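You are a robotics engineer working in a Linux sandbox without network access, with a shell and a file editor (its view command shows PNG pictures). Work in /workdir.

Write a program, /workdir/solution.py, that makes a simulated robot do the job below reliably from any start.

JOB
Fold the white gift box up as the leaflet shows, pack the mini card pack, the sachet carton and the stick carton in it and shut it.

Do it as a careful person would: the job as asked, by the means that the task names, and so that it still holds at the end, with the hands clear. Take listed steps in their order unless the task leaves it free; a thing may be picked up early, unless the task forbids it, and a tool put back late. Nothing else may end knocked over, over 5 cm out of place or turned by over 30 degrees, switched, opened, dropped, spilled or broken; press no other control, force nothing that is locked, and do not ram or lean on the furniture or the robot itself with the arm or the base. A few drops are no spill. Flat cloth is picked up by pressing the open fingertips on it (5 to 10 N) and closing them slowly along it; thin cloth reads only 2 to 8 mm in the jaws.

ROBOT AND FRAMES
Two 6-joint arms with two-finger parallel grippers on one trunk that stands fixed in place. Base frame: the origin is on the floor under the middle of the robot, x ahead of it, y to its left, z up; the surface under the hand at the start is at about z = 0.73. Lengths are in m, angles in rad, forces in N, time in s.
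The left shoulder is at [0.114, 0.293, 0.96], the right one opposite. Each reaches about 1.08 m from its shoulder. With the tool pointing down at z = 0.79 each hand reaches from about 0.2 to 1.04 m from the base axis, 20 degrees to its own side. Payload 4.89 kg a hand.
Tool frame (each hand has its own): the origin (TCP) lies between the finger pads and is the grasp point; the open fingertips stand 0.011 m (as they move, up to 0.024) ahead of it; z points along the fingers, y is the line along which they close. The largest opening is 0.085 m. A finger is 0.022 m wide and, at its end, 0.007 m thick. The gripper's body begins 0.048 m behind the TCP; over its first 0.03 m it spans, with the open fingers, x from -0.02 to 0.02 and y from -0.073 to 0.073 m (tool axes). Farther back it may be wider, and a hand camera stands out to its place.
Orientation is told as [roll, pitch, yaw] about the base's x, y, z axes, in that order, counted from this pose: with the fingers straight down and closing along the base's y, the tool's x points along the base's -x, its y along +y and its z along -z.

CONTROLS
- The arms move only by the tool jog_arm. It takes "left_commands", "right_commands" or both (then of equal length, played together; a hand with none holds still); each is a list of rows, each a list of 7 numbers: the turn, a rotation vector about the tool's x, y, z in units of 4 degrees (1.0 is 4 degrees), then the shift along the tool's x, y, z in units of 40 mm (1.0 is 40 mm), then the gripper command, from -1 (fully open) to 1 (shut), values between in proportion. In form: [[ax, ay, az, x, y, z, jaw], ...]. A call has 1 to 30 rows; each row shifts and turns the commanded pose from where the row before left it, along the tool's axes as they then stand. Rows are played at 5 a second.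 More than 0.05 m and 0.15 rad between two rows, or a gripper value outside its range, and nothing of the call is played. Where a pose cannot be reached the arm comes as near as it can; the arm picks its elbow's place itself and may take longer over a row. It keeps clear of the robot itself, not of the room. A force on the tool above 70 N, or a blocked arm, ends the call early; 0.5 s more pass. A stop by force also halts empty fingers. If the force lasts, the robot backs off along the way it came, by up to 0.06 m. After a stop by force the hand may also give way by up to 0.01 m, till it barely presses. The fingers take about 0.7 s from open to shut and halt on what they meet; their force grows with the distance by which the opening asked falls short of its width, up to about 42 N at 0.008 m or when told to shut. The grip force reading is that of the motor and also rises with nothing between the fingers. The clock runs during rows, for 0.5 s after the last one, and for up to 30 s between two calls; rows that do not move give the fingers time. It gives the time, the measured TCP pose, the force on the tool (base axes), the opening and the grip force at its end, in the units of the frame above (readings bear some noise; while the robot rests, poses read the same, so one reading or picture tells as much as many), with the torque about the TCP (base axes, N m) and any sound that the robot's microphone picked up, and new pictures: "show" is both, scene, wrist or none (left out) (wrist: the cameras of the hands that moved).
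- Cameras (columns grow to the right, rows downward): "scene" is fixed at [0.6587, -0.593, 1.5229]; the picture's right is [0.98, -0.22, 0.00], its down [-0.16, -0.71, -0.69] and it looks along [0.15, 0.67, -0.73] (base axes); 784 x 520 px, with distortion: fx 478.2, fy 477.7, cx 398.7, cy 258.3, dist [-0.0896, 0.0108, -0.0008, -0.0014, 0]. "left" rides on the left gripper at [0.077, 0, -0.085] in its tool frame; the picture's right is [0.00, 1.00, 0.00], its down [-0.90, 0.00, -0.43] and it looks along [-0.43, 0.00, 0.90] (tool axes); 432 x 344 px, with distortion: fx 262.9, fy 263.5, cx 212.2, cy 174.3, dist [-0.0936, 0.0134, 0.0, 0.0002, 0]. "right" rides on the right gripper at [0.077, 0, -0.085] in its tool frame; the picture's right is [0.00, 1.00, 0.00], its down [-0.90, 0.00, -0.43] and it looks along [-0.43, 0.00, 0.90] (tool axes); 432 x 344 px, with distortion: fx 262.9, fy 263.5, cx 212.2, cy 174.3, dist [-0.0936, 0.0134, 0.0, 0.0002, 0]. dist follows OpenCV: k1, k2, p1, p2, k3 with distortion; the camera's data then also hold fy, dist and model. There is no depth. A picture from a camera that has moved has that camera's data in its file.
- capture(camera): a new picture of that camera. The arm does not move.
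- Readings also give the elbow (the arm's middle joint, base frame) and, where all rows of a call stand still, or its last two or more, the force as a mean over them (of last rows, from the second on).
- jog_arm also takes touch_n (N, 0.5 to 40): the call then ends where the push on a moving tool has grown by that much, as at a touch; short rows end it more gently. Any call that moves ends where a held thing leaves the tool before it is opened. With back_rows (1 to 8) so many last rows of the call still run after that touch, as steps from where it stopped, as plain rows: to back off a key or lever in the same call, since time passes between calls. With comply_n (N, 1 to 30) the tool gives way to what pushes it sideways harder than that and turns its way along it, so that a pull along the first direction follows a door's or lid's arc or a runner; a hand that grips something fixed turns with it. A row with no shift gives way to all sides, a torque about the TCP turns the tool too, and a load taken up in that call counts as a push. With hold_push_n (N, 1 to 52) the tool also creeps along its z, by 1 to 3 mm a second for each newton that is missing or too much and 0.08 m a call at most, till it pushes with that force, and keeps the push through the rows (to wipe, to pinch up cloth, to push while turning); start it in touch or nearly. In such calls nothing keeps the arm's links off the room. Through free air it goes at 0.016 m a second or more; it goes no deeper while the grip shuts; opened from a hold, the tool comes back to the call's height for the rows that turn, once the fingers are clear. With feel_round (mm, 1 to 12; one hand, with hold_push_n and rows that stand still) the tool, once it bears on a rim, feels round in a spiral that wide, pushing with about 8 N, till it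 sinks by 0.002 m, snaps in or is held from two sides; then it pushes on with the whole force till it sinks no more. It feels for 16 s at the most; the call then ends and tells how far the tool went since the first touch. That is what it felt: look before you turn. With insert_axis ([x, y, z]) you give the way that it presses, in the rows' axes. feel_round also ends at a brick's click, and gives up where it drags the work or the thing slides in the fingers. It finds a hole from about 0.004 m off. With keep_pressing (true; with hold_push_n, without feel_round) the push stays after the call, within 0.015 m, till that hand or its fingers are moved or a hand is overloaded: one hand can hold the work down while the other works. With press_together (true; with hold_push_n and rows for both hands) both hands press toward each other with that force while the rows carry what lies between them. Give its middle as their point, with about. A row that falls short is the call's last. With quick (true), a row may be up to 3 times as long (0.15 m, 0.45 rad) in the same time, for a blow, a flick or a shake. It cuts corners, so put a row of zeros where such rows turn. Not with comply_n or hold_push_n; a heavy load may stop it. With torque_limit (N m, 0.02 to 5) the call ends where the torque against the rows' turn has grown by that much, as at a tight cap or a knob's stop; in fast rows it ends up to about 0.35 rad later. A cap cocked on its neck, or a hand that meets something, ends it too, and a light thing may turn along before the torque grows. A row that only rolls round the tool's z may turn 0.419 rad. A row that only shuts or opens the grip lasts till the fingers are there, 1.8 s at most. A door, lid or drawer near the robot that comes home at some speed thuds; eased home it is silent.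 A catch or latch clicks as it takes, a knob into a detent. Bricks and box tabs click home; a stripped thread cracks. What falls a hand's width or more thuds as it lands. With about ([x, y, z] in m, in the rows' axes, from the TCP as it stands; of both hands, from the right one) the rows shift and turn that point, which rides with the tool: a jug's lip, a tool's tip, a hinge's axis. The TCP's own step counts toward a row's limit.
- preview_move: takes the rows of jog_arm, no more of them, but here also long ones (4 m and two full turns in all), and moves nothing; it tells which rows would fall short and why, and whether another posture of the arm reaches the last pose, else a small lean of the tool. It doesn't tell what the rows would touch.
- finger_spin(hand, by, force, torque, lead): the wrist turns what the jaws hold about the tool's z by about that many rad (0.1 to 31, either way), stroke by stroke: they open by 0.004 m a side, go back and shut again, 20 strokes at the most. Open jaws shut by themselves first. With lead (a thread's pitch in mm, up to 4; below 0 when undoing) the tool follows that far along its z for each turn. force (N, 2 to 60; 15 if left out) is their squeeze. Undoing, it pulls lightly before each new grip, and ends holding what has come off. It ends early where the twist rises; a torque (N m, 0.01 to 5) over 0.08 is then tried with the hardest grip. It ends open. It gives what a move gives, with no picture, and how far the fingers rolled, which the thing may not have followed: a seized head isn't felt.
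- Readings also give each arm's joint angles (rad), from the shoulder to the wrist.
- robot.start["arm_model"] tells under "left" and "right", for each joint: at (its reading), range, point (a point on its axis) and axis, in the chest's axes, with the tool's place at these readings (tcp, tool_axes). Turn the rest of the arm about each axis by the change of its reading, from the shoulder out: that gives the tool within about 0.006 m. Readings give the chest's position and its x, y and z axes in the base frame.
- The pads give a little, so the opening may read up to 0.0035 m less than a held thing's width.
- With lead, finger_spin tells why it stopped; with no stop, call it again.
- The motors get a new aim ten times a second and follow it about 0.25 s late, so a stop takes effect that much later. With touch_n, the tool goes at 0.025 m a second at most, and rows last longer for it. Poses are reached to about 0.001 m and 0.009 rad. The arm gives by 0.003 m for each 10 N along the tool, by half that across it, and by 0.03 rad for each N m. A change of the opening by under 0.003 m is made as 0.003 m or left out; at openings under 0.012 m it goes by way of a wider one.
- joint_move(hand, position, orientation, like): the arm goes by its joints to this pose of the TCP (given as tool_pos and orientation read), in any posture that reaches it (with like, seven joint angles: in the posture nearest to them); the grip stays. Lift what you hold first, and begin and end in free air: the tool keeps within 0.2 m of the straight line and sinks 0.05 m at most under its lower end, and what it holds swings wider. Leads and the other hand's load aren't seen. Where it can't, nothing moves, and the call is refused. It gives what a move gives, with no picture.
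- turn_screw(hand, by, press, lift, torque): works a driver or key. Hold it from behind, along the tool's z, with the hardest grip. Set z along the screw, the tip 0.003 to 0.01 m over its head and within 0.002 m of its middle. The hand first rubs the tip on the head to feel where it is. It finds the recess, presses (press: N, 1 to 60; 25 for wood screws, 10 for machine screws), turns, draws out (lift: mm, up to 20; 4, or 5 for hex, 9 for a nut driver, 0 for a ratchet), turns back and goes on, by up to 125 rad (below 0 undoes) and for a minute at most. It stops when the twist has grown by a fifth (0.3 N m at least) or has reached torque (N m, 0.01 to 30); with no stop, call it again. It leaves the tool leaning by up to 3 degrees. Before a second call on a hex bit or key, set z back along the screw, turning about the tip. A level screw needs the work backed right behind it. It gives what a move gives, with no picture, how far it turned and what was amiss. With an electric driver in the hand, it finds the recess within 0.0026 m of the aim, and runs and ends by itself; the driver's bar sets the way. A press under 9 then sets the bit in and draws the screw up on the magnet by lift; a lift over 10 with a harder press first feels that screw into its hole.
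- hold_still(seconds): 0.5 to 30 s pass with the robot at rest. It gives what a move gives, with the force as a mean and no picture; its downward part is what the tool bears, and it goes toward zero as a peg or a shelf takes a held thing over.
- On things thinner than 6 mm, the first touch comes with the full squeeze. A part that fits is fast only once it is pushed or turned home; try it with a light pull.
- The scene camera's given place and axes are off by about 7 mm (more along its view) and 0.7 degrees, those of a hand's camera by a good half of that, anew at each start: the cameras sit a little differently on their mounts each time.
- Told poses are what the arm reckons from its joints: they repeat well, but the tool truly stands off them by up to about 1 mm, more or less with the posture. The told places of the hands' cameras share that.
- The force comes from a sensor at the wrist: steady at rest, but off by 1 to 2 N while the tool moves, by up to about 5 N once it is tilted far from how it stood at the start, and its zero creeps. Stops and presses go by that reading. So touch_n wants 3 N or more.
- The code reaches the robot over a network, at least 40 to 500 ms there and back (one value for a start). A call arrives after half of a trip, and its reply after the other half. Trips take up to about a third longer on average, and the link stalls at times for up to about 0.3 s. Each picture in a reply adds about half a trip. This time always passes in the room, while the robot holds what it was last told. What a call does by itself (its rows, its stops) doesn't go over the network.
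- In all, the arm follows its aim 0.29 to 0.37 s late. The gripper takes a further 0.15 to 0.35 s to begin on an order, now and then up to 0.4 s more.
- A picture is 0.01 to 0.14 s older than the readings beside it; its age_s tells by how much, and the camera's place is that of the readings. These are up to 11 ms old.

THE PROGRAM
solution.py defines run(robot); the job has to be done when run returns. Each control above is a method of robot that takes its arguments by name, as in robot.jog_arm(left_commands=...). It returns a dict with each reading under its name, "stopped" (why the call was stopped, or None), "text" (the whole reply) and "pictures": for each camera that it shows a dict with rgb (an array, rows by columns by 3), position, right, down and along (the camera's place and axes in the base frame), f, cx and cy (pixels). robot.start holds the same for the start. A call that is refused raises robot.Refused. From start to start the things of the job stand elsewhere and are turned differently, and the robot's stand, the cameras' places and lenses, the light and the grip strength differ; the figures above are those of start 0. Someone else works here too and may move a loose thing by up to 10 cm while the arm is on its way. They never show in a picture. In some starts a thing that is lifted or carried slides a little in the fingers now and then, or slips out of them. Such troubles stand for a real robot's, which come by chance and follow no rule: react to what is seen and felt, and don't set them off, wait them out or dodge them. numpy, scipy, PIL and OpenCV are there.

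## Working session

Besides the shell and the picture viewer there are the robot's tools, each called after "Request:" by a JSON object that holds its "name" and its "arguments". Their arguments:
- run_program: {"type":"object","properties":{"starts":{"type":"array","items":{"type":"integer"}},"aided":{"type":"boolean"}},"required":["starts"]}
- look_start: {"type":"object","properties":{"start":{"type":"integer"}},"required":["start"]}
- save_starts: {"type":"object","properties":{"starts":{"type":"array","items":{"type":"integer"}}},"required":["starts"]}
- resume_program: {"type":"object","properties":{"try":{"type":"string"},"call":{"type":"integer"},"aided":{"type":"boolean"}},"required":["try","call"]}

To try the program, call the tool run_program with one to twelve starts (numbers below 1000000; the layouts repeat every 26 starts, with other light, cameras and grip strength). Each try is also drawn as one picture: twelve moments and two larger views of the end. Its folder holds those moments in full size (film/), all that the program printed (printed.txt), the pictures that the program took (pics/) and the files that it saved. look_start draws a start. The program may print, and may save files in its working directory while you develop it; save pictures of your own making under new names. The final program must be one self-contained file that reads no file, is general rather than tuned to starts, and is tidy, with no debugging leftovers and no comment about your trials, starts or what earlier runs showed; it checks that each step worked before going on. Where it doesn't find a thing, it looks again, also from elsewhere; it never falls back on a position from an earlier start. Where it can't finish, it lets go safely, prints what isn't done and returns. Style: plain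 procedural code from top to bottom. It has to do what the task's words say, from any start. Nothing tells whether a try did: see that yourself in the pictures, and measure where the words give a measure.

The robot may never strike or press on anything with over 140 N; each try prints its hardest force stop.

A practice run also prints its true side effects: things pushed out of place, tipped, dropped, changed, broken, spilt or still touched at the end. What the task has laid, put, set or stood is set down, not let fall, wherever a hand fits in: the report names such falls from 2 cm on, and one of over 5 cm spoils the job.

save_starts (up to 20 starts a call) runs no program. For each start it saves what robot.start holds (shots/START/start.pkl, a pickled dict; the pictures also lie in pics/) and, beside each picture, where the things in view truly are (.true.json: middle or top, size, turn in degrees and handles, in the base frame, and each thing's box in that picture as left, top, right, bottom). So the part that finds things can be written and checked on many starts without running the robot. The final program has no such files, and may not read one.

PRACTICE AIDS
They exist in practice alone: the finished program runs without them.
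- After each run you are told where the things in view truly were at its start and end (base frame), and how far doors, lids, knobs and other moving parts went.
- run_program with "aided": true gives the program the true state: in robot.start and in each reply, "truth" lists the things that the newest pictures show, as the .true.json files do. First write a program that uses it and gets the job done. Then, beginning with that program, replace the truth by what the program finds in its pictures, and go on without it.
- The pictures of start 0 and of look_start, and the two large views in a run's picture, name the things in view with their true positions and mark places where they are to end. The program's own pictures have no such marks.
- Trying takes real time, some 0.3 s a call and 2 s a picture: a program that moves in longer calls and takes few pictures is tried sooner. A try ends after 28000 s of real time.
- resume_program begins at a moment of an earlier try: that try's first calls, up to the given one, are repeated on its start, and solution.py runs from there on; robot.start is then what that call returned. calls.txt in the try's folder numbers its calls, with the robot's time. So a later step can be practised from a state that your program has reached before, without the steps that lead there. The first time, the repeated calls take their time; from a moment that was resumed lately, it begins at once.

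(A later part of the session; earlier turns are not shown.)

```bash
cd /workdir; ls; ls dev; wc -l dev/*.py; cat dev/p_move.py
```

```text
dev
pics
runs
shots
solution.py
start0
harness.py
items.py
kin.py
last
lay.py
lib0.py
lib1.py
m1.png
m2.png
mk
mock.py
mont.py
p_fold.py
p_lid.py
p_move.py
p_see.py
poses.py
t_col.py
t_item.py
t_see.py
util.py
   64 dev/harness.py
   12 dev/items.py
   56 dev/kin.py
   13 dev/lay.py
   37 dev/lib0.py
  119 dev/lib1.py
   57 dev/mock.py
   14 dev/mont.py
  248 dev/p_fold.py
  120 dev/p_lid.py
  245 dev/p_move.py
  375 dev/p_see.py
   34 dev/poses.py
   18 dev/t_col.py
   11 dev/t_item.py
   25 dev/t_see.py
   25 dev/util.py
 1473 total
import re

import cv2
import numpy as np
from scipy.optimize import least_squares
from scipy.spatial.transform import Rotation

# Box frame, in mm: origin under the middle of the base, +x toward the side
# that faces the robot, +y toward the lid, +z up from the table.
SIDE_X, EAR_Y, WALL_Y, WALL = 101.5, 78.2, 81.5, 58.2
LID_Y, FLAP_Y, WING_X = 139.7, 292.6, 97.0
WING, FLAP, STRIP, INNER = 49.4, 49.4, 6.9, 54.6
HALF = 1.5
TABLE_Z = 730.0
X, Y, Z = np.eye(3)
ARM_BASE = {"left": np.array([60.0, 420.0, 960.0]), "right": np.array([60.0, -420.0, 960.0])}

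# Sizes of the items and where each goes in the box.
ITEMS = {"mini card pack": {"size": (80.0, 52.0), "slot": (-46.0, -6.0)},
         "sachet carton": {"size": (85.0, 48.0), "slot": (43.0, -6.0)},
         "stick carton": {"size": (75.0, 26.0), "slot": (0.0, 46.0)}}
ITEM_HEIGHT, ITEM_TOP = 16.0, 19.5
# Colours as the logarithms of red and of blue over green.
TINTS = {"mini card pack": (0.15, -1.2), "sachet carton": (0.6, -0.82), "stick carton": (-0.8, -0.5),
         "tray": (-0.55, -0.05), "wood": (0.17, -0.33), "card": (0.0, -0.03), "robot": (-0.25, 0.2)}

state = {}


class Unfinished(Exception):
    """A step cannot be completed."""


# ---------------------------------------------------------------- geometry

def turn(axis, degrees):
    return Rotation.from_rotvec(np.asarray(axis, float) * np.radians(degrees)).as_matrix()


def heading(vector):
    return float(np.degrees(np.arctan2(vector[1], vector[0])))


def unit(degrees):
    return np.array([np.cos(np.radians(degrees)), np.sin(np.radians(degrees)), 0.0])


def wrap(degrees, period=360.0):
    return (degrees + period / 2) % period - period / 2


def attitude(camera=0.0, toward=0.0, lean=0.0):
    """Tool axes: camera on the side `camera`, top leaning by `lean` to the side `toward`."""
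    return turn(unit(toward + 90), lean) @ turn(Z, camera) @ np.diag([1.0, -1.0, -1.0])


def box_origin():
    return np.array([state["box"]["x"], state["box"]["y"], TABLE_Z])


def box_axes():
    return turn(Z, state["box"]["yaw"])


def set_box(origin, yaw):
    state["box"].update(x=origin[0], y=origin[1], yaw=yaw)


def to_world(point):
    return box_origin() + np.asarray(point, float) @ box_axes().T


def to_box(point):
    return (np.asarray(point, float) - box_origin()) @ box_axes()


def shoulder_side(hand):
    return heading(to_box(ARM_BASE[hand]))


def tip_length(opening):
    """How far the fingertips stand ahead of the TCP."""
    return np.sqrt(57.5 ** 2 - (opening / 2 - 5.7) ** 2) - 33.0


def bulge(axes, direction):
    """How far the shut fingertips reach from their middle along a direction."""
    return 11 * abs(axes[:, 0] @ direction) + 6.5 * abs(axes[:, 1] @ direction)


# ---------------------------------------------------------------- motion

def measured(hand):
    reply = state["reply"]
    axes = Rotation.from_euler("xyz", reply[hand + "_orientation"]).as_matrix() @ np.diag([-1.0, 1.0, -1.0])
    return 1000 * np.array(reply[hand + "_tool_pos"]), axes


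def opening(hand):
    return 1000 * state["reply"][hand + "_grip_width"]


def fingertips(waypoint):
    place, axes, gap = waypoint
    return to_box(place + axes[:, 2] * tip_length(gap))


def tip(hand):
    return fingertips((*measured(hand), opening(hand)))


def force(hand):
    """Force on the tool in box axes, counted from its last rest in free air."""
    return (np.array(state["reply"][hand + "_force"]) - state[hand + "_zero"]) @ box_axes()


def settle(hand):
    """Take the present pose and force of a free hand as its reference."""
    state[hand] = measured(hand)
    state[hand + "_zero"] = np.array(state["reply"][hand + "_force"])


def at(point, axes, gap=0.0):
    """Waypoint with the middle of the fingertips at a point of the box frame."""
    axes = box_axes() @ axes
    return to_world(point) - axes[:, 2] * tip_length(gap), axes, gap


def shifted(hand, shift, gap=None):
    place, axes = state[hand]
    return place + box_axes() @ np.asarray(shift, float), axes, state[hand + "_gap"] if gap is None else gap


def lean_and_twist(hand, place, axes):
    """Split tool axes into a lean and a twist that never crosses the wrist's end stop."""
    up = -axes[:, 2]
    lean = unit(heading(up) + 90) * np.arccos(np.clip(up[2], -1, 1))
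    twist = heading(Rotation.from_rotvec(-lean).apply(axes[:, 0]))
    inward = ARM_BASE[hand] - place - 242 * up
    offset = np.degrees(np.arcsin(min(1.0, 134 / np.hypot(*inward[:2]))))
    middle = heading(inward) + (offset if hand == "left" else -offset)
    return np.append(lean, middle + wrap(twist - middle)), middle


def plan(hand, waypoints, step):
    """Rows of jog_arm through the waypoints, with the pose after each row."""
    place, axes = state[hand]
    rows, poses = [], []
    for goal, goal_axes, gap in waypoints:
        begin = place
        first, first_middle = lean_and_twist(hand, place, axes)
        last, last_middle = lean_and_twist(hand, goal, goal_axes)
        last[3] += wrap(last_middle - first_middle) - (last_middle - first_middle)
        if Rotation.from_matrix(axes.T @ goal_axes).magnitude() < 0.6:
            last[3] = first[3] + wrap(last[3] - first[3])
        swing = np.linalg.norm(last[:3] - first[:3]) ** 2 + np.radians(last[3] - first[3]) ** 2
        count = max(1, int(np.ceil(max(np.linalg.norm(goal - begin) / step, np.sqrt(swing) / 0.125) - 1e-6)))
        for share in np.arange(1, count + 1) / count:
            mix = first + share * (last - first)
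            new_axes = Rotation.from_rotvec(mix[:3]).as_matrix() @ attitude(mix[3])
            new_place = begin + share * (goal - begin)
            spin = Rotation.from_matrix(axes.T @ new_axes).as_rotvec(degrees=True)
            rows.append([*(spin / 4), *(axes.T @ (new_place - place) / 40), np.clip(1 - gap / 42.5, -1, 1)])
            place, axes = new_place, new_axes
            poses.append((place, axes, gap))
    return [[float(value) for value in row] for row in rows], poses


def move(hand, waypoints, step=45.0, rest=0, carrying=False, **options):
    """Play the waypoints; tells whether the move ran to its end."""
    rows, poses = plan(hand, waypoints, step)
    rows += [[0.0] * 6 + rows[-1][6:]] * rest
    state[hand + "_gap"] = waypoints[-1][2]
    for first in range(0, len(rows), 30):
        state["reply"] = state["robot"].jog_arm(**{hand + "_commands": rows[first:first + 30]}, **options)
        why = state["reply"]["stopped"]
        if why:
            state[hand] = measured(hand)
            row = re.search(r"row (\d+)", why)
            if "left the tool" in why and not carrying:
                done = first + (int(row.group(1)) - 1 if row else 0)
                return move(hand, poses[min(done, len(poses) - 1):], step * 1.01, rest, **options)
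            return False
    state[hand] = measured(hand) if "hold_push_n" in options else poses[-1][:2]
    return True


def wait(seconds):
    state["reply"] = state["robot"].hold_still(seconds=seconds)


def travel(hand, waypoints, step=45.0):
    """Move through free air and make sure that the hand got there."""
    for allowed in (2.5, 5.0):
        done = move(hand, waypoints, step, rest=1)
        settle(hand)
        waypoints = waypoints[-1:]
        place, axes = state[hand]
        askew = np.degrees(Rotation.from_matrix(axes.T @ waypoints[0][1]).magnitude())
        if not done:
            break
        if np.linalg.norm(place - waypoints[0][0]) < allowed and askew < allowed / 1.5:
            return
    raise Unfinished(f"the {hand} hand did not reach its place")


def rise(hand, height=130.0):
    """Waypoint straight above the present one."""
    place, axes = state[hand]
    return shifted(hand, Z * max(0.0, height - to_box(place + 24 * axes[:, 2])[2]))


def go_over(hand, point, axes, gap=0.0, height=130.0):
    """Rise, cross over and come down to a point of the box frame."""
    travel(hand, [rise(hand, height), at((point[0], point[1], max(height, point[2])), axes, gap), at(point, axes, gap)])


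def unpin(hand):
    """Lift a pressing hand off the card."""
    move(hand, [shifted(hand, 12 * Z), shifted(hand, 12 * Z - 25 * state[hand][1][:, 2] @ box_axes())], step=12, rest=1)
    settle(hand)


def pin(hand, x, y, axes, push=22.0, height=2 * HALF):
    """Hold the card down with shut fingertips until the hand is moved again."""
    level = height + bulge(axes, Z)
    go_over(hand, (x, y, level + 5), axes)
    move(hand, [at((x, y, level - 8 - 25 * (1 + axes[2, 2])), axes)], step=5)
    move(hand, [shifted(hand, 0 * Z)], rest=3, hold_push_n=push, keep_pressing=True)
    note("pin", hand, None)
    set_box(to_world(0.85 * (tip(hand) - (x, y, 0))), state["box"]["yaw"])
    if force(hand)[2] < 0.5 * push or tip(hand)[2] > level + 5:
        raise Unfinished("the card could not be held down")


def leaning_left(lean, toward=-45.0):
    """Axes for the left hand that lean to the near front, camera up and clear of the wrist's stop."""
    return attitude(min(toward + 180, shoulder_side("left") + 165), toward, lean)


def park(hand):
    """Take a hand up and aside, out of the other's way."""
    place = (250, -220, 150) if hand == "left" else (-40, 220, 200)
    travel(hand, [rise(hand), at(place, attitude(shoulder_side(hand)))])
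```

```bash
cd /workdir; cat dev/p_see.py
```

```text
# ---------------------------------------------------------------- the box as a model

def blank_panels():
    """Each panel's parent and flat outline, counterclockwise; its crease joins the last corner to the first."""
    def across(*half):
        return [*half, *[(-x, y) for x, y in half[::-1]]]

    panels = {
        "base": (None, across((SIDE_X, -WALL_Y), (SIDE_X, WALL_Y))),
        "front wall": ("base", across((-102.5, -WALL_Y), (-102.5, -LID_Y))),
        "wall top": ("front wall", across((-98.5, -LID_Y), (-98.5, -LID_Y - STRIP))),
        "inner wall": ("wall top", across((-98.5, -LID_Y - STRIP), (-95.5, -201.6))),
        "back wall": ("base", across((102.5, WALL_Y), (102.5, LID_Y))),
        "lid": ("back wall", across((WING_X, LID_Y), (WING_X, FLAP_Y))),
        "flap": ("lid", across((93.5, FLAP_Y), (80.5, FLAP_Y + FLAP)))}
    ear = [(157.5, EAR_Y), (157.5, 118), (147, 137.3), (104.5, 137.3), (104.5, EAR_Y)]
    wing = [(WING_X, 146), (104, 147), (116, 154), (130, 171), (WING_X + WING, 200), (WING_X + WING, 266), (WING_X, 285)]
    for name, sx in (("near", 1), ("far", -1)):
        side = [(SIDE_X, -EAR_Y), (SIDE_X + WALL, -EAR_Y), (SIDE_X + WALL, EAR_Y), (SIDE_X, EAR_Y)]
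        panels[name + " side"] = "base", [(sx * x, y) for x, y in side[::sx]]
        panels[name + " wing"] = "lid", [(sx * x, y) for x, y in wing[::sx]]
        for end, sy in (("front", -1), ("back", 1)):
            panels[f"{name} {end} ear"] = name + " side", [(sx * x, sy * y) for x, y in ear[::sx * sy]]
    return {name: (parent, np.array([(x, y, HALF) for x, y in outline])) for name, (parent, outline) in panels.items()}


PANELS = blank_panels()
POSE_DOUBTS = {"x": 20.0, "y": 20.0, "yaw": 5.0}


def panel_frames(model):
    """The turn and shift that take each panel from the flat blank to its place in the base frame."""
    frames = {"base": (turn(Z, model["yaw"]), np.array([model["x"], model["y"], TABLE_Z]))}
    for name, (parent, outline) in list(PANELS.items())[1:]:
        crease = outline[-1] - outline[0]
        fold = turn(crease / np.linalg.norm(crease), model[name])
        axes, shift = frames[parent]
        frames[name] = axes @ fold, axes @ (outline[0] - fold @ outline[0]) + shift
    return frames


def covered(frames, eye, points, limit):
    """Which sight lines meet a panel before `limit` times the distance to their point."""
    hit = np.zeros(len(points), bool)
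    for name, (axes, shift) in frames.items():
        start, way = (eye - shift) @ axes, (points - eye) @ axes
        with np.errstate(divide="ignore", invalid="ignore"):
            share = (HALF - start[2]) / way[:, 2]
            spots = start + share[:, None] * way
            outline = PANELS[name][1]
            inside = np.cross(np.roll(outline, -1, 0) - outline, spots[:, None] - outline)[..., 2].min(1) > 0
        hit |= inside & (share > 0) & (share < limit)
    return hit


def edge_marks(view, model):
    """Points on those edges of the box that a camera can see: panel, flat place and way out of the panel."""
    frames, eye = panel_frames(model), camera_pose(view, model)[0]
    names, spots, outward, points, beyond, within = ([] for _ in range(6))
    for name, (_, outline) in PANELS.items():
        axes, shift = frames[name]
        face = np.sign((eye - shift) @ axes[:, 2] - HALF) * HALF * Z
        for first, second in zip(outline, np.roll(outline, -1, 0)):
            length = np.linalg.norm(second - first)
            out = np.cross(second - first, Z) / length
            for along in np.arange(5.0, length - 3, 7.0):
                spot = first + along / length * (second - first) + face
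                names.append(name), spots.append(spot), outward.append(out)
                points.append(axes @ spot + shift)
                beyond.append(axes @ (spot + 5 * out) + shift)
                within.append(axes @ (spot - 4 * out) + shift)
    names, spots, outward, points, beyond, within = map(np.array, (names, spots, outward, points, beyond, within))
    joined = covered(dict.fromkeys(PANELS, (np.eye(3), 0 * Z)), 1e6 * Z, spots + 3 * outward, 2.0)
    shown = ~(covered(frames, eye, points, 0.993) | covered(frames, eye, beyond, 0.993) | covered(frames, eye, within, 0.993))
    shown &= ~(joined & covered(frames, eye, beyond, 2.0)) & in_sight(view, project(view, points, model))
    return names[shown], spots[shown], outward[shown]


def place_marks(model, names, spots):
    points = np.zeros(spots.shape)
    for name, (axes, shift) in panel_frames(model).items():
        points[names == name] = spots[names == name] @ axes.T + shift
    return points


# ---------------------------------------------------------------- seeing

def as_view(camera, picture):
    rgb = picture["rgb"].astype(np.float32)
    return {"camera": camera, "rgb": rgb, "card": cv2.GaussianBlur(rgb[..., 2] - 0.5 * rgb[..., 0], (0, 0), 0.6),
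            "place": 1000 * np.array(picture["position"]),
            "axes": np.array([picture["right"], picture["down"], picture["along"]]),
            "focal": np.array([picture["f"], picture["fy"]]), "centre": np.array([picture["cx"], picture["cy"]]),
            "dist": picture["dist"]}


def snap(camera):
    return as_view(camera, state["robot"].capture(camera=camera)["pictures"][camera])


def camera_pose(view, model):
    """The told place and axes of a camera, corrected by how it sits on its mount."""
    error = np.array([model.get((view["camera"], k), 0.0) for k in range(6)])
    return view["place"] + error[:3] @ view["axes"], turn(error[3:], 1) @ view["axes"]


def project(view, points, model=None):
    place, axes = camera_pose(view, model or state["box"])
    local = (points - place) @ axes.T
    depth = np.maximum(local[..., 2], 1.0)
    x, y = local[..., 0] / depth, local[..., 1] / depth
    k1, k2, p1, p2, k3 = view["dist"]
    square = x * x + y * y
    scale = 1 + square * (k1 + square * (k2 + square * k3))
    bent = np.stack([x * scale + 2 * p1 * x * y + p2 * (square + 2 * x * x),
                     y * scale + 2 * p2 * x * y + p1 * (square + 2 * y * y)], -1)
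    return np.clip(bent * view["focal"] + view["centre"], -1e4, 1e4)


def in_sight(view, pixels):
    """Inside the picture and clear of the open fingers."""
    inside = np.all((pixels > 3) & (pixels < np.array(view["card"].shape[::-1]) - 4), -1)
    x, y = np.moveaxis((pixels - view["centre"]) / view["focal"], -1, 0)
    return inside & ((view["camera"] == "scene") | (y < 0.13) | (np.abs(x) < 0.28))


def sample(image, pixels):
    pixels = pixels.astype(np.float32)
    return cv2.remap(image, pixels[..., 0], pixels[..., 1], cv2.INTER_LINEAR, borderMode=cv2.BORDER_REPLICATE)


def find_edges(view, model, span):
    """Search across each visible edge of the model for the place where the white card ends."""
    names, spots, outward = edge_marks(view, model)
    pixels, ahead, beyond = (project(view, place_marks(model, names, spots + step), model)
                             for step in (0 * outward, np.cross(outward, Z), outward))
    along = (ahead - pixels) / (np.linalg.norm(ahead - pixels, axis=1, keepdims=True) + 1e-9)
    normal = along[:, ::-1] * (1, -1)
    width = np.sum((beyond - pixels) * normal, 1)
    normal *= np.sign(width)[:, None]
    names, spots, pixels, along, normal = (values[np.abs(width) > 0.06] for values in (names, spots, pixels, along, normal))
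    if len(names) == 0:
        return names, spots, pixels, normal, np.zeros(0), np.zeros(0)
    steps = np.arange(-span - 1.5, span + 1.6, 0.5)
    line = pixels[:, None] + steps[:, None] * normal[:, None]
    profile = sum(sample(view["card"], line + side * along[:, None]) for side in (-1.5, 0, 1.5)) / 3
    drop, steps = profile[:, :-4] - profile[:, 4:], steps[2:-2]
    best = 1 + np.argmax((drop * np.exp(-0.7 * (steps / span) ** 2))[:, 1:-1], 1)
    before, peak, after = (drop[np.arange(len(best)), best + k] for k in (-1, 0, 1))
    offset = steps[best] + 0.25 * np.clip((after - before) / np.maximum(2 * peak - before - after, 1e-6), -2, 2)
    clear = np.clip(peak / (0.12 * np.percentile(view["card"], 95)) - 0.5, 0, 1)
    return names, spots, pixels, normal, offset, clear


def agreement(view, model, panel=None):
    """How many edge points the picture bears out, and how many it should show."""
    names, _, _, _, offset, clear = find_edges(view, model, 3.0)
    mine = np.ones(len(names), bool) if panel is None else names == panel
    return float(np.sum((clear * np.exp(-(offset / 1.5) ** 4))[mine])), int(mine.sum())


def fit(views, model, doubts, spans=(12, 8, 5, 3, 2.5)):
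    """Adjust the model's values named in `doubts`, each within about its doubt, to the edges seen."""
    keys, scale = list(doubts), np.array(list(doubts.values()), float)
    first = np.array([model.get(key, 0.0) for key in keys])
    change = np.zeros(len(keys))

    def changed(amounts):
        return {**model, **dict(zip(keys, first + amounts * scale))}

    for span in spans:
        slopes, misses, weights = [], [], []
        for view in views:
            names, spots, pixels, normal, offset, clear = find_edges(view, changed(change), span)
            nudged = (changed(change + 0.01 * step) for step in np.eye(len(keys)))
            slopes.append(np.array([100 * np.sum((project(view, place_marks(other, names, spots), other) - pixels) * normal, 1)
                                    for other in nudged]).T)
            misses.append(offset), weights.append(clear)
        slopes, misses, weights = map(np.concatenate, (slopes, misses, weights))
        step = np.zeros(len(keys))
        for spread in np.geomspace(span, span / 5, 6):
            weighted = slopes.T * weights / (1 + ((misses - slopes @ step) / spread) ** 2) ** 2
            step = np.linalg.solve(weighted @ slopes + np.eye(len(keys)), weighted @ misses - change)
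        change += step
    return changed(change)


def table_plan(view, middle, direction, half_sizes, cell, height=0.0):
    """The picture laid flat on a level plane; rows run along `direction`. Unseen cells are black."""
    rows, columns = (np.arange(-half, half + cell / 2, cell) for half in half_sizes)
    points = middle * (1, 1, 0) + rows[:, None, None] * unit(direction) + columns[:, None] * unit(direction + 90)
    points[..., 2] = TABLE_Z + height
    pixels = project(view, points)
    return sample(view["rgb"], pixels) * in_sight(view, pixels)[..., None], points


def warmth(rgb):
    """High on wood, low on card, floor and walls."""
    return (rgb[..., 0] - rgb[..., 2]) / (rgb[..., 0] + rgb[..., 2] + 10)


def search_box(view, middle, reach, yaws):
    """Where the box's outline, pale inside and wood around, matches the picture best."""
    cell, half = 4.0, 90
    rgb, points = table_plan(view, middle, 0, (reach + 300, reach + 300), cell)
    lit = (rgb.min(2) > 0.25 * np.percentile(view["rgb"], 95)) & (np.abs(warmth(rgb)) < 0.5)
    if lit.sum() < 500:
        return state["box"]
    tone = np.clip((warmth(rgb) - np.median(warmth(rgb)[lit])) / 0.15, -1, 1) * lit
    best = -np.inf, None
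    for yaw in yaws:
        shape = np.zeros((2 * half + 1, 2 * half + 1), np.uint8)
        for name, (axes, _) in (frames := panel_frames({**state["box"], "x": 0.0, "y": 0.0, "yaw": yaw})).items():
            corners = (PANELS[name][1] @ axes.T + frames[name][1])[:, 1::-1] / cell + half
            cv2.fillConvexPoly(shape, np.round(corners).astype(np.int32), 1)
        ring = cv2.dilate(shape, np.ones((9, 9), np.uint8)) - shape
        rim = shape - cv2.erode(shape, np.ones((9, 9), np.uint8))
        kernel = ring / ring.sum() - 0.7 * rim / rim.sum() - 0.3 * shape / shape.sum()
        score = cv2.filter2D(tone.astype(np.float32), -1, kernel, borderType=cv2.BORDER_CONSTANT)
        score[np.linalg.norm((points - middle)[..., :2], axis=-1) > reach] = -1
        if score.max() > best[0]:
            x, y, _ = points.reshape(-1, 3)[score.argmax()]
            best = score.max(), {**state["box"], "x": x, "y": y, "yaw": float(yaw)}
    return best[1]


def coloured(rgb, name):
    """The cells whose colour is nearest to that of the named thing."""
    level = np.log(rgb + 6)
    tint = level[..., ::2] - level[..., 1:2]
    nearest = np.argmin([np.linalg.norm(tint - colour, axis=-1) for colour in TINTS.values()], 0)
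    return ((nearest == list(TINTS).index(name)) & (rgb.max(-1) > 28)).astype(np.uint8)


def find_item(view, name, middle, reach):
    """Middle and heading of an item that lies flat within reach of `middle`, or None."""
    rgb, points = table_plan(view, middle, 0, (reach, reach), 1.5, ITEM_TOP)
    mask = cv2.morphologyEx(coloured(rgb, name), cv2.MORPH_OPEN, np.ones((2, 2), np.uint8), anchor=(0, 0))
    mask = np.roll(mask, (1, 1), (0, 1))
    _, labels = cv2.connectedComponents(cv2.dilate(mask, np.ones((11, 11), np.uint8)))
    eye = camera_pose(view, state["box"])[0]
    ways = np.array([unit(degrees)[:2] for degrees in range(0, 360, 15)])
    half = np.array([(sx, sy, 0) for sx in (-0.5, 0.5) for sy in (-0.5, 0.5)]) * (*ITEMS[name]["size"], 0)
    shrink = (eye[2] - TABLE_Z - ITEM_TOP) / (eye[2] - TABLE_Z - ITEM_TOP + ITEM_HEIGHT)

    def misses(pose, extent):
        top = half @ turn(Z, pose[2])[:2].T + pose[:2]
        corners = np.vstack([top, eye[:2] + shrink * (top - eye[:2])])
        return (corners @ ways.T).max(0) - 1.0 - extent

    counts = np.bincount(labels[mask > 0], minlength=1)
    for label in np.argsort(-counts)[:3]:
        if counts[label] < 0.07 * np.prod(ITEMS[name]["size"]):
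            break
        spots = points[(labels == label) & (mask > 0)][:, :2]
        centre, sides, angle = cv2.minAreaRect(spots.astype(np.float32))
        guess = [*centre, angle + 90 * (sides[0] < sides[1])]
        result = least_squares(misses, guess, args=((spots @ ways.T).max(0),), loss="soft_l1")
        note("item", None, (name, np.abs(result.fun).mean()))
        if np.abs(result.fun).mean() < 3.0:
            return np.array([*result.x[:2], TABLE_Z]), result.x[2]
    return None


def find_table_edge(views):
    """Heading into the table and the distance of its near edge from the robot's axis."""
    views = [view for view in views if view["camera"] != "scene"]
    middle, best = box_origin(), None
    directions = state["box"]["yaw"] + 180 + np.arange(-45.0, 45.1, 1.5)
    for cell in (4.0, 1.0):
        best = (-np.inf,)
        for direction in directions:
            drops = 0.0
            for view in views:
                rgb, points = table_plan(view, middle - 200 * unit(direction), direction, (160, 420), cell)
                seen = rgb.min(2) > 20
                wood = np.clip(warmth(rgb) - np.percentile(warmth(view["rgb"]), 10), 0, 0.15)
                gap = max(2, int(4 / cell))
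                inside = points[gap // 2:-gap // 2, 0] @ unit(direction) < view["place"] @ unit(direction)
                drops = drops + inside * np.maximum((wood[gap:] - wood[:-gap]) * seen[gap:] * seen[:-gap], 0).sum(1) * cell
            if drops.max() > best[0]:
                best = drops.max(), direction, points[drops.argmax() + gap // 2, 0] @ unit(direction)
        directions = best[1] + np.arange(-1.2, 1.3, 0.2)
    note("edge", None, best)
    if best[0] < 15:
        raise Unfinished("the table's edge was not found")
    return best[1:]


def find_tray(views):
    """Points of the tray, as far as the pictures show it near the box."""
    found = []
    for view in views:
        rgb, points = table_plan(view, box_origin(), 0, (520, 520), 4.0, 8.0)
        found.append(points[cv2.morphologyEx(coloured(rgb, "tray"), cv2.MORPH_OPEN, np.ones((3, 3), np.uint8)) > 0])
    return np.concatenate(found)


def look(hand, x, y, camera=0.0, height=230.0, lean=0.0):
    """Take a hand's picture from over a point of the box frame."""
    go_over(hand, (x, y, height), attitude(camera, shoulder_side(hand), lean), 85)
    return snap(hand)


def mount_doubts(camera):
    share = 2.0 if camera == "scene" else 1.0
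    return {(camera, k): share * (4.0 if k < 3 else 0.5) for k in range(6)}


def share_seen(view, model):
    found, expected = agreement(view, model)
    return found / max(expected, 50)


def survey():
    """Find the blank, the table's edge and the tray, and learn how the cameras sit on their mounts."""
    state["box"] = dict.fromkeys(["x", "y", "yaw", *PANELS], 0.0)
    views = [as_view(camera, state["reply"]["pictures"][camera]) for camera in ("scene", "right")]
    for attempt in range(3):
        guesses = [search_box(view, 650 * X, 800, range(0, 360, 5)) for view in views]
        guesses = [fit([view], guess, {**POSE_DOUBTS, **mount_doubts(view["camera"])}) for view, guess in zip(views, guesses)]
        shares = [share_seen(view, guess) for view, guess in zip(views, guesses)]
        note("first", None, shares)
        if max(shares) > 0.55:
            break
        place = np.array([560.0, -420.0 * attempt, TABLE_Z + 380])
        travel("right", [(place, attitude(180 - 25 * attempt), 85)])
        views = [snap("scene"), snap("right")]
    else:
        raise Unfinished("the blank was not found")
    state["box"].update({key: guesses[np.argmax(shares)][key] for key in POSE_DOUBTS})
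    for attempt in range(2):
        side = shoulder_side("right")
        views = [look("right", 40, 215, side - 100, 200), look("right", 60, 70, side - 20), look("right", 50, -110, side + 70, 200)]
        views.append(snap("scene"))
        state["box"] = search_box(views[1], box_origin(), 130, state["box"]["yaw"] + np.arange(-30, 31, 3))
        state["box"] = fit(views, state["box"], {**POSE_DOUBTS, **mount_doubts("right"), **mount_doubts("scene")}, (14, 12, 8, 5, 3, 2.5))
        note("survey", None, [share_seen(view, state["box"]) for view in views])
        note("loc", None, views[1])
        if min(share_seen(view, state["box"]) for view in views[:3]) > 0.6:
            break
    else:
        raise Unfinished("the blank could not be measured")
    state["table"] = find_table_edge(views)
    state["tray"] = find_tray(views)


def fit_folds(view, model, panels):
    """Fit the box's place and its folds; the named panels may stand at any angle."""
    model = fit([view], model, POSE_DOUBTS)
    for name in panels:
        scores = {}
        for angle in model[name] + np.arange(-124.0, 125.0, 4.0):
            if -25 < angle < 125:
                found, expected = agreement(view, {**model, name: angle})
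                scores[angle] = 1.5 * found - 0.5 * expected - 0.02 * abs(angle - model[name])
        model[name] = max(scores, key=scores.get)
    folds = {name: 4.0 for name in PANELS if abs(model[name]) > 3}
    return fit([view], model, {**POSE_DOUBTS, **folds}, (6, 4, 3, 2.5))


def locate(*panels, y=60.0):
    """Measure where the box is and how its panels stand, from elsewhere too if need be."""
    for x, camera, height in ((0, 0, 230), (10, 60, 300), (-20, -40, 300)):
        view = look("right", x, y, camera, height)
        model = fit_folds(view, state["box"], panels)
        if share_seen(view, model) < 0.65:
            found = search_box(view, box_origin(), 160, state["box"]["yaw"] + np.arange(-45, 46, 3))
            model = max(model, fit_folds(view, found, panels), key=lambda other: share_seen(view, other))
        if share_seen(view, model) > 0.55:
            state["box"] = model
            note("loc", None, view)
            return view
        note("lost", None, view)
    raise Unfinished("the box was not found again")
```

```bash
cd /workdir; cat dev/p_fold.py
```

```text
# ---------------------------------------------------------------- folding

def flap_path(hinge, outward, length, axes, angles, depth, squeeze=0.0):
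    """Fingertip waypoints that turn a flap about a level hinge through the given angles.

    The finger's face bears on the flap's edge, `depth` from its tip, until the flap
    passes the finger's own slope; from there the fingertip bears on the flap's back.
    """
    across = np.cross(outward, Z)
    along = axes[:, 2] - across * (axes[:, 2] @ across)
    along /= np.linalg.norm(along)
    face = np.cross(across, along) * np.sign(np.cross(across, along) @ (Z - outward))
    waypoints = []
    for angle, deep, extra in zip(*np.broadcast_arrays(angles, depth, squeeze)):
        cos, sin = np.cos(np.radians(angle)), np.sin(np.radians(angle))
        radial, ahead = cos * outward + sin * Z, cos * Z - sin * outward
        edge = hinge + length * radial - HALF * ahead
        if radial @ face < 0:
            point = edge + deep * along + face * (extra - bulge(axes, face))
        else:
            point = edge - deep * radial + ahead * (extra - bulge(axes, ahead))
        waypoints.append(at(point, axes))
    return waypoints


def prise_up(hand, hinge, outward, length, axes, lift=35.0):
    """Lift a flap that lies flat on the table by pressing a fingertip against its edge."""
    half = bulge(axes, outward)
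    foot = hinge * (1, 1, 0)
    go_over(hand, foot + outward * (length + half + 7) + 5 * Z, axes)
    move(hand, [at(foot + outward * (length + half + 7) - 2.5 * Z, axes)], step=4, rest=1)
    radius = length - 3
    for _ in range(5):
        move(hand, [at(foot + outward * (radius + half) - 2.5 * Z, axes)], step=3, rest=1)
        push = force(hand) @ outward
        note("edge", hand, None)
        if push > 7:
            break
        radius -= 2.5 if push < 3.5 else 1.5
    else:
        raise Unfinished("no edge was felt")
    radius += (push - 10) / 2.8
    floor = tip(hand)[2]
    path = []
    for angle in np.radians(np.linspace(lift / 17, lift, 12)):
        radial = np.cos(angle) * outward + np.sin(angle) * Z
        path.append(at(foot + radial * radius + outward * half - 1.0 * Z, axes))
    move(hand, path, rest=0)
    note("prised", hand)
    move(hand, [at(foot + outward * (radius + half + 8) + 20 * Z, axes), at(foot + outward * (radius + half + 8) + 2 * Z, axes)])
    return hinge + outward * (radius + 4 - length)


def fold_from_table(hand, hinge, outward, length, axes, goal, dwell=6.0):
    hinge = prise_up(hand, hinge, outward, length, axes)
    angles = np.append(np.arange(14.0, goal, 6.0), goal)
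    depth = np.interp(angles, [14, 45, 85, 130], [0.2 * length, 0.2 * length, 0.28 * length, 0.34 * length])
    move(hand, flap_path(hinge, outward, length, axes, angles, depth, np.interp(angles, [40, 70], [2.5, 1.0])))
    wait(dwell)
    note("folded", hand)
    back = np.arange(goal - 15, 0.4 * goal - 15, -15.0)
    move(hand, flap_path(hinge, outward, length, axes, back, 0.3 * length))


def fold_from_below(hand, hinge, outward, length, axes, goal, dwell=6.0):
    angles = np.append(np.arange(0.0, goal, 6.0), goal)
    depth = np.interp(angles, [45, 90], [0.3 * length, 0.3 * length])
    path = flap_path(hinge, outward, length, axes, angles, depth, np.interp(angles, [0, 6], [-6, 1.0]))
    go_over(hand, fingertips(path[0]) + outward * 32, axes)
    move(hand, path)
    wait(dwell)
    note("folded", hand)
    move(hand, flap_path(hinge, outward, length, axes, np.arange(goal - 15, 0.4 * goal - 15, -15.0), 0.3 * length))


def table_side():
    """Direction from the robot into the table, and the one along its edge to the right."""
    return unit(state["table"][0]), unit(state["table"][0] - 90)


def drag_to_edge():
    inward, rightward = table_side()
    goal = state["station"] + 35 * inward
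    for _ in range(6):
        way = (goal - state["origin"]) @ box_axes() * (1, 1, 0)
        if np.linalg.norm(way) < 18:
            return
        stroke = way * min(1.55, 240 / np.linalg.norm(way))
        start = 70 * rightward @ box_axes() - 0.15 * stroke
        go_over("right", start + 9 * Z, attitude(0), 85, height=90)
        move("right", [at(start - 2 * Z, attitude(0), 85)], step=4)
        move("right", [at(start + stroke - 2 * Z, attitude(0), 85)], step=15)
        travel("right", [rise("right", 150)])
        locate()
    raise Unfinished("the blank could not be drawn to the table's edge")


def fold_far_side():
    travel("right", [rise("right"), at((-175, 15, 130), attitude(90))])
    pin("left", 35, -45, leaning_left(33, shoulder_side("left") - 15))
    fold_from_table("right", np.array([-SIDE_X, 15, HALF]), -X, WALL, attitude(90, 0, 2), 157)
    travel("right", [rise("right")])
    unpin("left")
    park("left")
    locate()


def slide_box(hand, grip, axes, origin, yaw):
    """With a wall pinched at `grip`, slide the box to a new place on the table."""
    begin, begin_yaw = state["origin"], state["yaw"]
    path = []
    for share in np.linspace(0.1, 1, 10):
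        state["origin"], state["yaw"] = begin + share * (origin - begin), begin_yaw + share * wrap(yaw - begin_yaw)
        path.append(at(grip, axes))
    move(hand, path, step=20, rest=1)


def place_box(origin, yaw):
    """Pinch the far side and slide the box to a new place."""
    axes, grip = attitude(90), np.array([-SIDE_X, 20, 38])
    go_over("right", grip, axes, 50)
    move("right", [at(grip, axes, 25), at(grip, axes)], rest=3)
    note("pinched", "right")
    slide_box("right", grip, axes, origin, yaw)
    move("right", [shifted("right", 0 * X, 50)], rest=3)
    travel("right", [rise("right")])
    locate()


def square_up():
    inward, _ = table_side()
    room = state["table"][1] - ARM_BASE["right"] @ inward
    place_box(state["station"], state["table"][0] + 180 + np.interp(room, [280, 420], [16, 0]))


def fold_near_side():
    pin("right", -35, 35, attitude(90))
    fold_from_below("left", np.array([SIDE_X, -35, HALF]), X, WALL, attitude(-40, -40, 45), 164)
    travel("left", [rise("left")])
    unpin("right")
    travel("right", [rise("right")])
    locate()


def fold_ear(hand, sx, sy, axes):
    """Sweep an ear in by its tip with shut fingers; pushed higher up, it would dig into the wall below."""
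    points = []
    for angle in np.linspace(-38 + 4 * sx, 152 - 6 * sy, 16):
        cos, sin = np.cos(np.radians(angle)), np.sin(np.radians(angle))
        radial, ahead = np.array([-sx * sin, sy * cos, 0]), np.array([-sx * cos, -sy * sin, 0])
        overhang = max(0.0, 30 * (axes[:, 2] @ ahead) / axes[2, 2])
        reach = np.interp(angle, [45, 100], [49, 42]) * radial - ahead * (HALF + bulge(axes, ahead) + overhang)
        points.append(reach + (sx * SIDE_X, sy * EAR_Y, 26))
    go_over(hand, points[0], axes, height=90)
    if not move(hand, [at(point, axes) for point in points], touch_n=14):
        raise Unfinished("an ear stuck")
    wait(2.0 - sy)
    note("ear", hand)
    move(hand, [at(point, axes) for point in points[:6:-2]] + [at(points[7] + 55 * Z, axes)])


def straighten_side(hand, sx, axes):
    """Push a side upright again; it sags while its ears are folded."""
    hinge = np.array([sx * SIDE_X, -15, HALF])
    path = flap_path(hinge, sx * X, WALL, axes, [64.0, 80.0, 99.0], 12.0)
    go_over(hand, fingertips(path[0]), axes, height=80)
    move(hand, path[1:], step=2.5, touch_n=5)
    note("straight", hand)
    move(hand, path[:1])


def fold_ears():
    travel("right", [rise("right"), at((-140, -110, 130), attitude(90))])
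    pin("left", 28, -50, leaning_left(35), 26)
    fold_ear("right", -1, -1, attitude(135))
    fold_ear("right", -1, 1, attitude(45))
    straighten_side("right", -1, attitude(90))
    fold_ear("right", 1, 1, attitude(135))
    travel("right", [at((-40, 130, 130), attitude(90))])
    unpin("left")
    park("left")
    locate()
    pin("right", -30, 40, attitude(90, 150, 8), 26)
    fold_ear("left", 1, -1, attitude(shoulder_side("left") + 165, -70, 28))
    straighten_side("left", 1, attitude(-40, -40, 45))
    locate()


def raise_front():
    axes = attitude(-25, -25, 50)
    hinge = np.array([0, -WALL_Y, HALF])
    points = []
    for angle in np.radians(np.arange(0, 91, 7.5)):
        radial, ahead = np.cos(angle) * -Y + np.sin(angle) * Z, np.cos(angle) * Z + np.sin(angle) * Y
        under = 15 * np.cos(angle) + HALF + bulge(axes, ahead)
        points.append(hinge + 88 * X + np.interp(angle, [0, 1.57], [85, 48]) * radial - under * ahead)
    go_over("left", points[0] + (45, 0, -8), axes, height=90)
    move("left", [at(points[0] - 8 * Z, axes)] + [at(point, axes) for point in points], rest=1)
    note("front", "left")
    move("left", [at(point, axes) for point in points[:3:-2]] + [at(points[4] + 50 * X, axes)])
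    note("front", "left")


def straddle(outer, inner, lean=21.0):
    """Tip middle, axes and opening that put the left fingertips on two (y, z) points."""
    span = np.subtract(inner, outer)
    pitch = np.degrees(np.arctan2(span[1], span[0]))
    middle = np.append(30.0, np.add(inner, outer) / 2) + turn(X, pitch) @ Z * 11 * np.sin(np.radians(lean))
    return middle, turn(X, pitch) @ attitude(0, 0, lean), float(np.linalg.norm(span))


def roll_front():
    path = []
    for angle in np.arange(0.0, 181.0, 7.5):
        half, full = np.radians(angle / 2), np.radians(angle)
        radial = np.array([np.sin(full), np.cos(full)])
        reach = np.interp(angle, [90, 135, 150], [41, 52, 64])
        inner = (np.array([-WALL_Y, WALL + HALF]) + STRIP * np.array([np.sin(half), np.cos(half)])
                 + (min(reach, INNER), reach) * radial + HALF * np.array([-radial[1], radial[0]]))
        inner[1] = max(inner[1], np.interp(angle, [160, 180], [5.5, 8.5]))
        outer = np.array([min(-WALL_Y - HALF, inner[0] - np.interp(angle, [0, 45, 90], [38, 33, 0])), 0.0])
        outer[1] = inner[1] - (inner[0] - outer[0]) * np.tan(np.radians(np.interp(angle, [0, 45, 90, 130], [55, 55, 22, 0])))
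        path.append(straddle(outer, inner))
    first, axes, gap = path[0]
    start = first + (0, -92, -34)
    travel("left", [at(start + (90, -10, 10), axes, gap), at(start, axes, gap)])
    move("left", [at(first + (0, -45, -8), axes, gap), at(first, axes, gap)], step=10, rest=1)
    move("left", [at(*pose) for pose in path[1:17]], step=5, rest=1)
    note("fork", "left")
    for k in range(17, 23, 2):
        move("left", [at(*pose) for pose in path[k:k + 2]], step=3, rest=1)
        note("fork", "left")
    middle, axes, gap = path[-1]
    move("left", [at(middle, axes, 0)], step=2, rest=2)
    note("pinch", "left")
    move("left", [at(middle, axes, 40)], rest=3)
    note("open", "left")


def seat_tabs():
    """Press the wall's top down so that the tabs go right into their slots."""
    axes = attitude(0, 0, 15)
    top = np.array([25, -WALL_Y + 5, WALL + 2 * HALF + bulge(axes, Z)])
    travel("left", [rise("left", 85), at(top + 12 * Z, axes)])
    move("left", [at(top - 7 * Z, axes)], step=4)
    move("left", [shifted("left", 0 * Z)], rest=8, hold_push_n=26)
    note("seat", "left")
    unpin("left")
```

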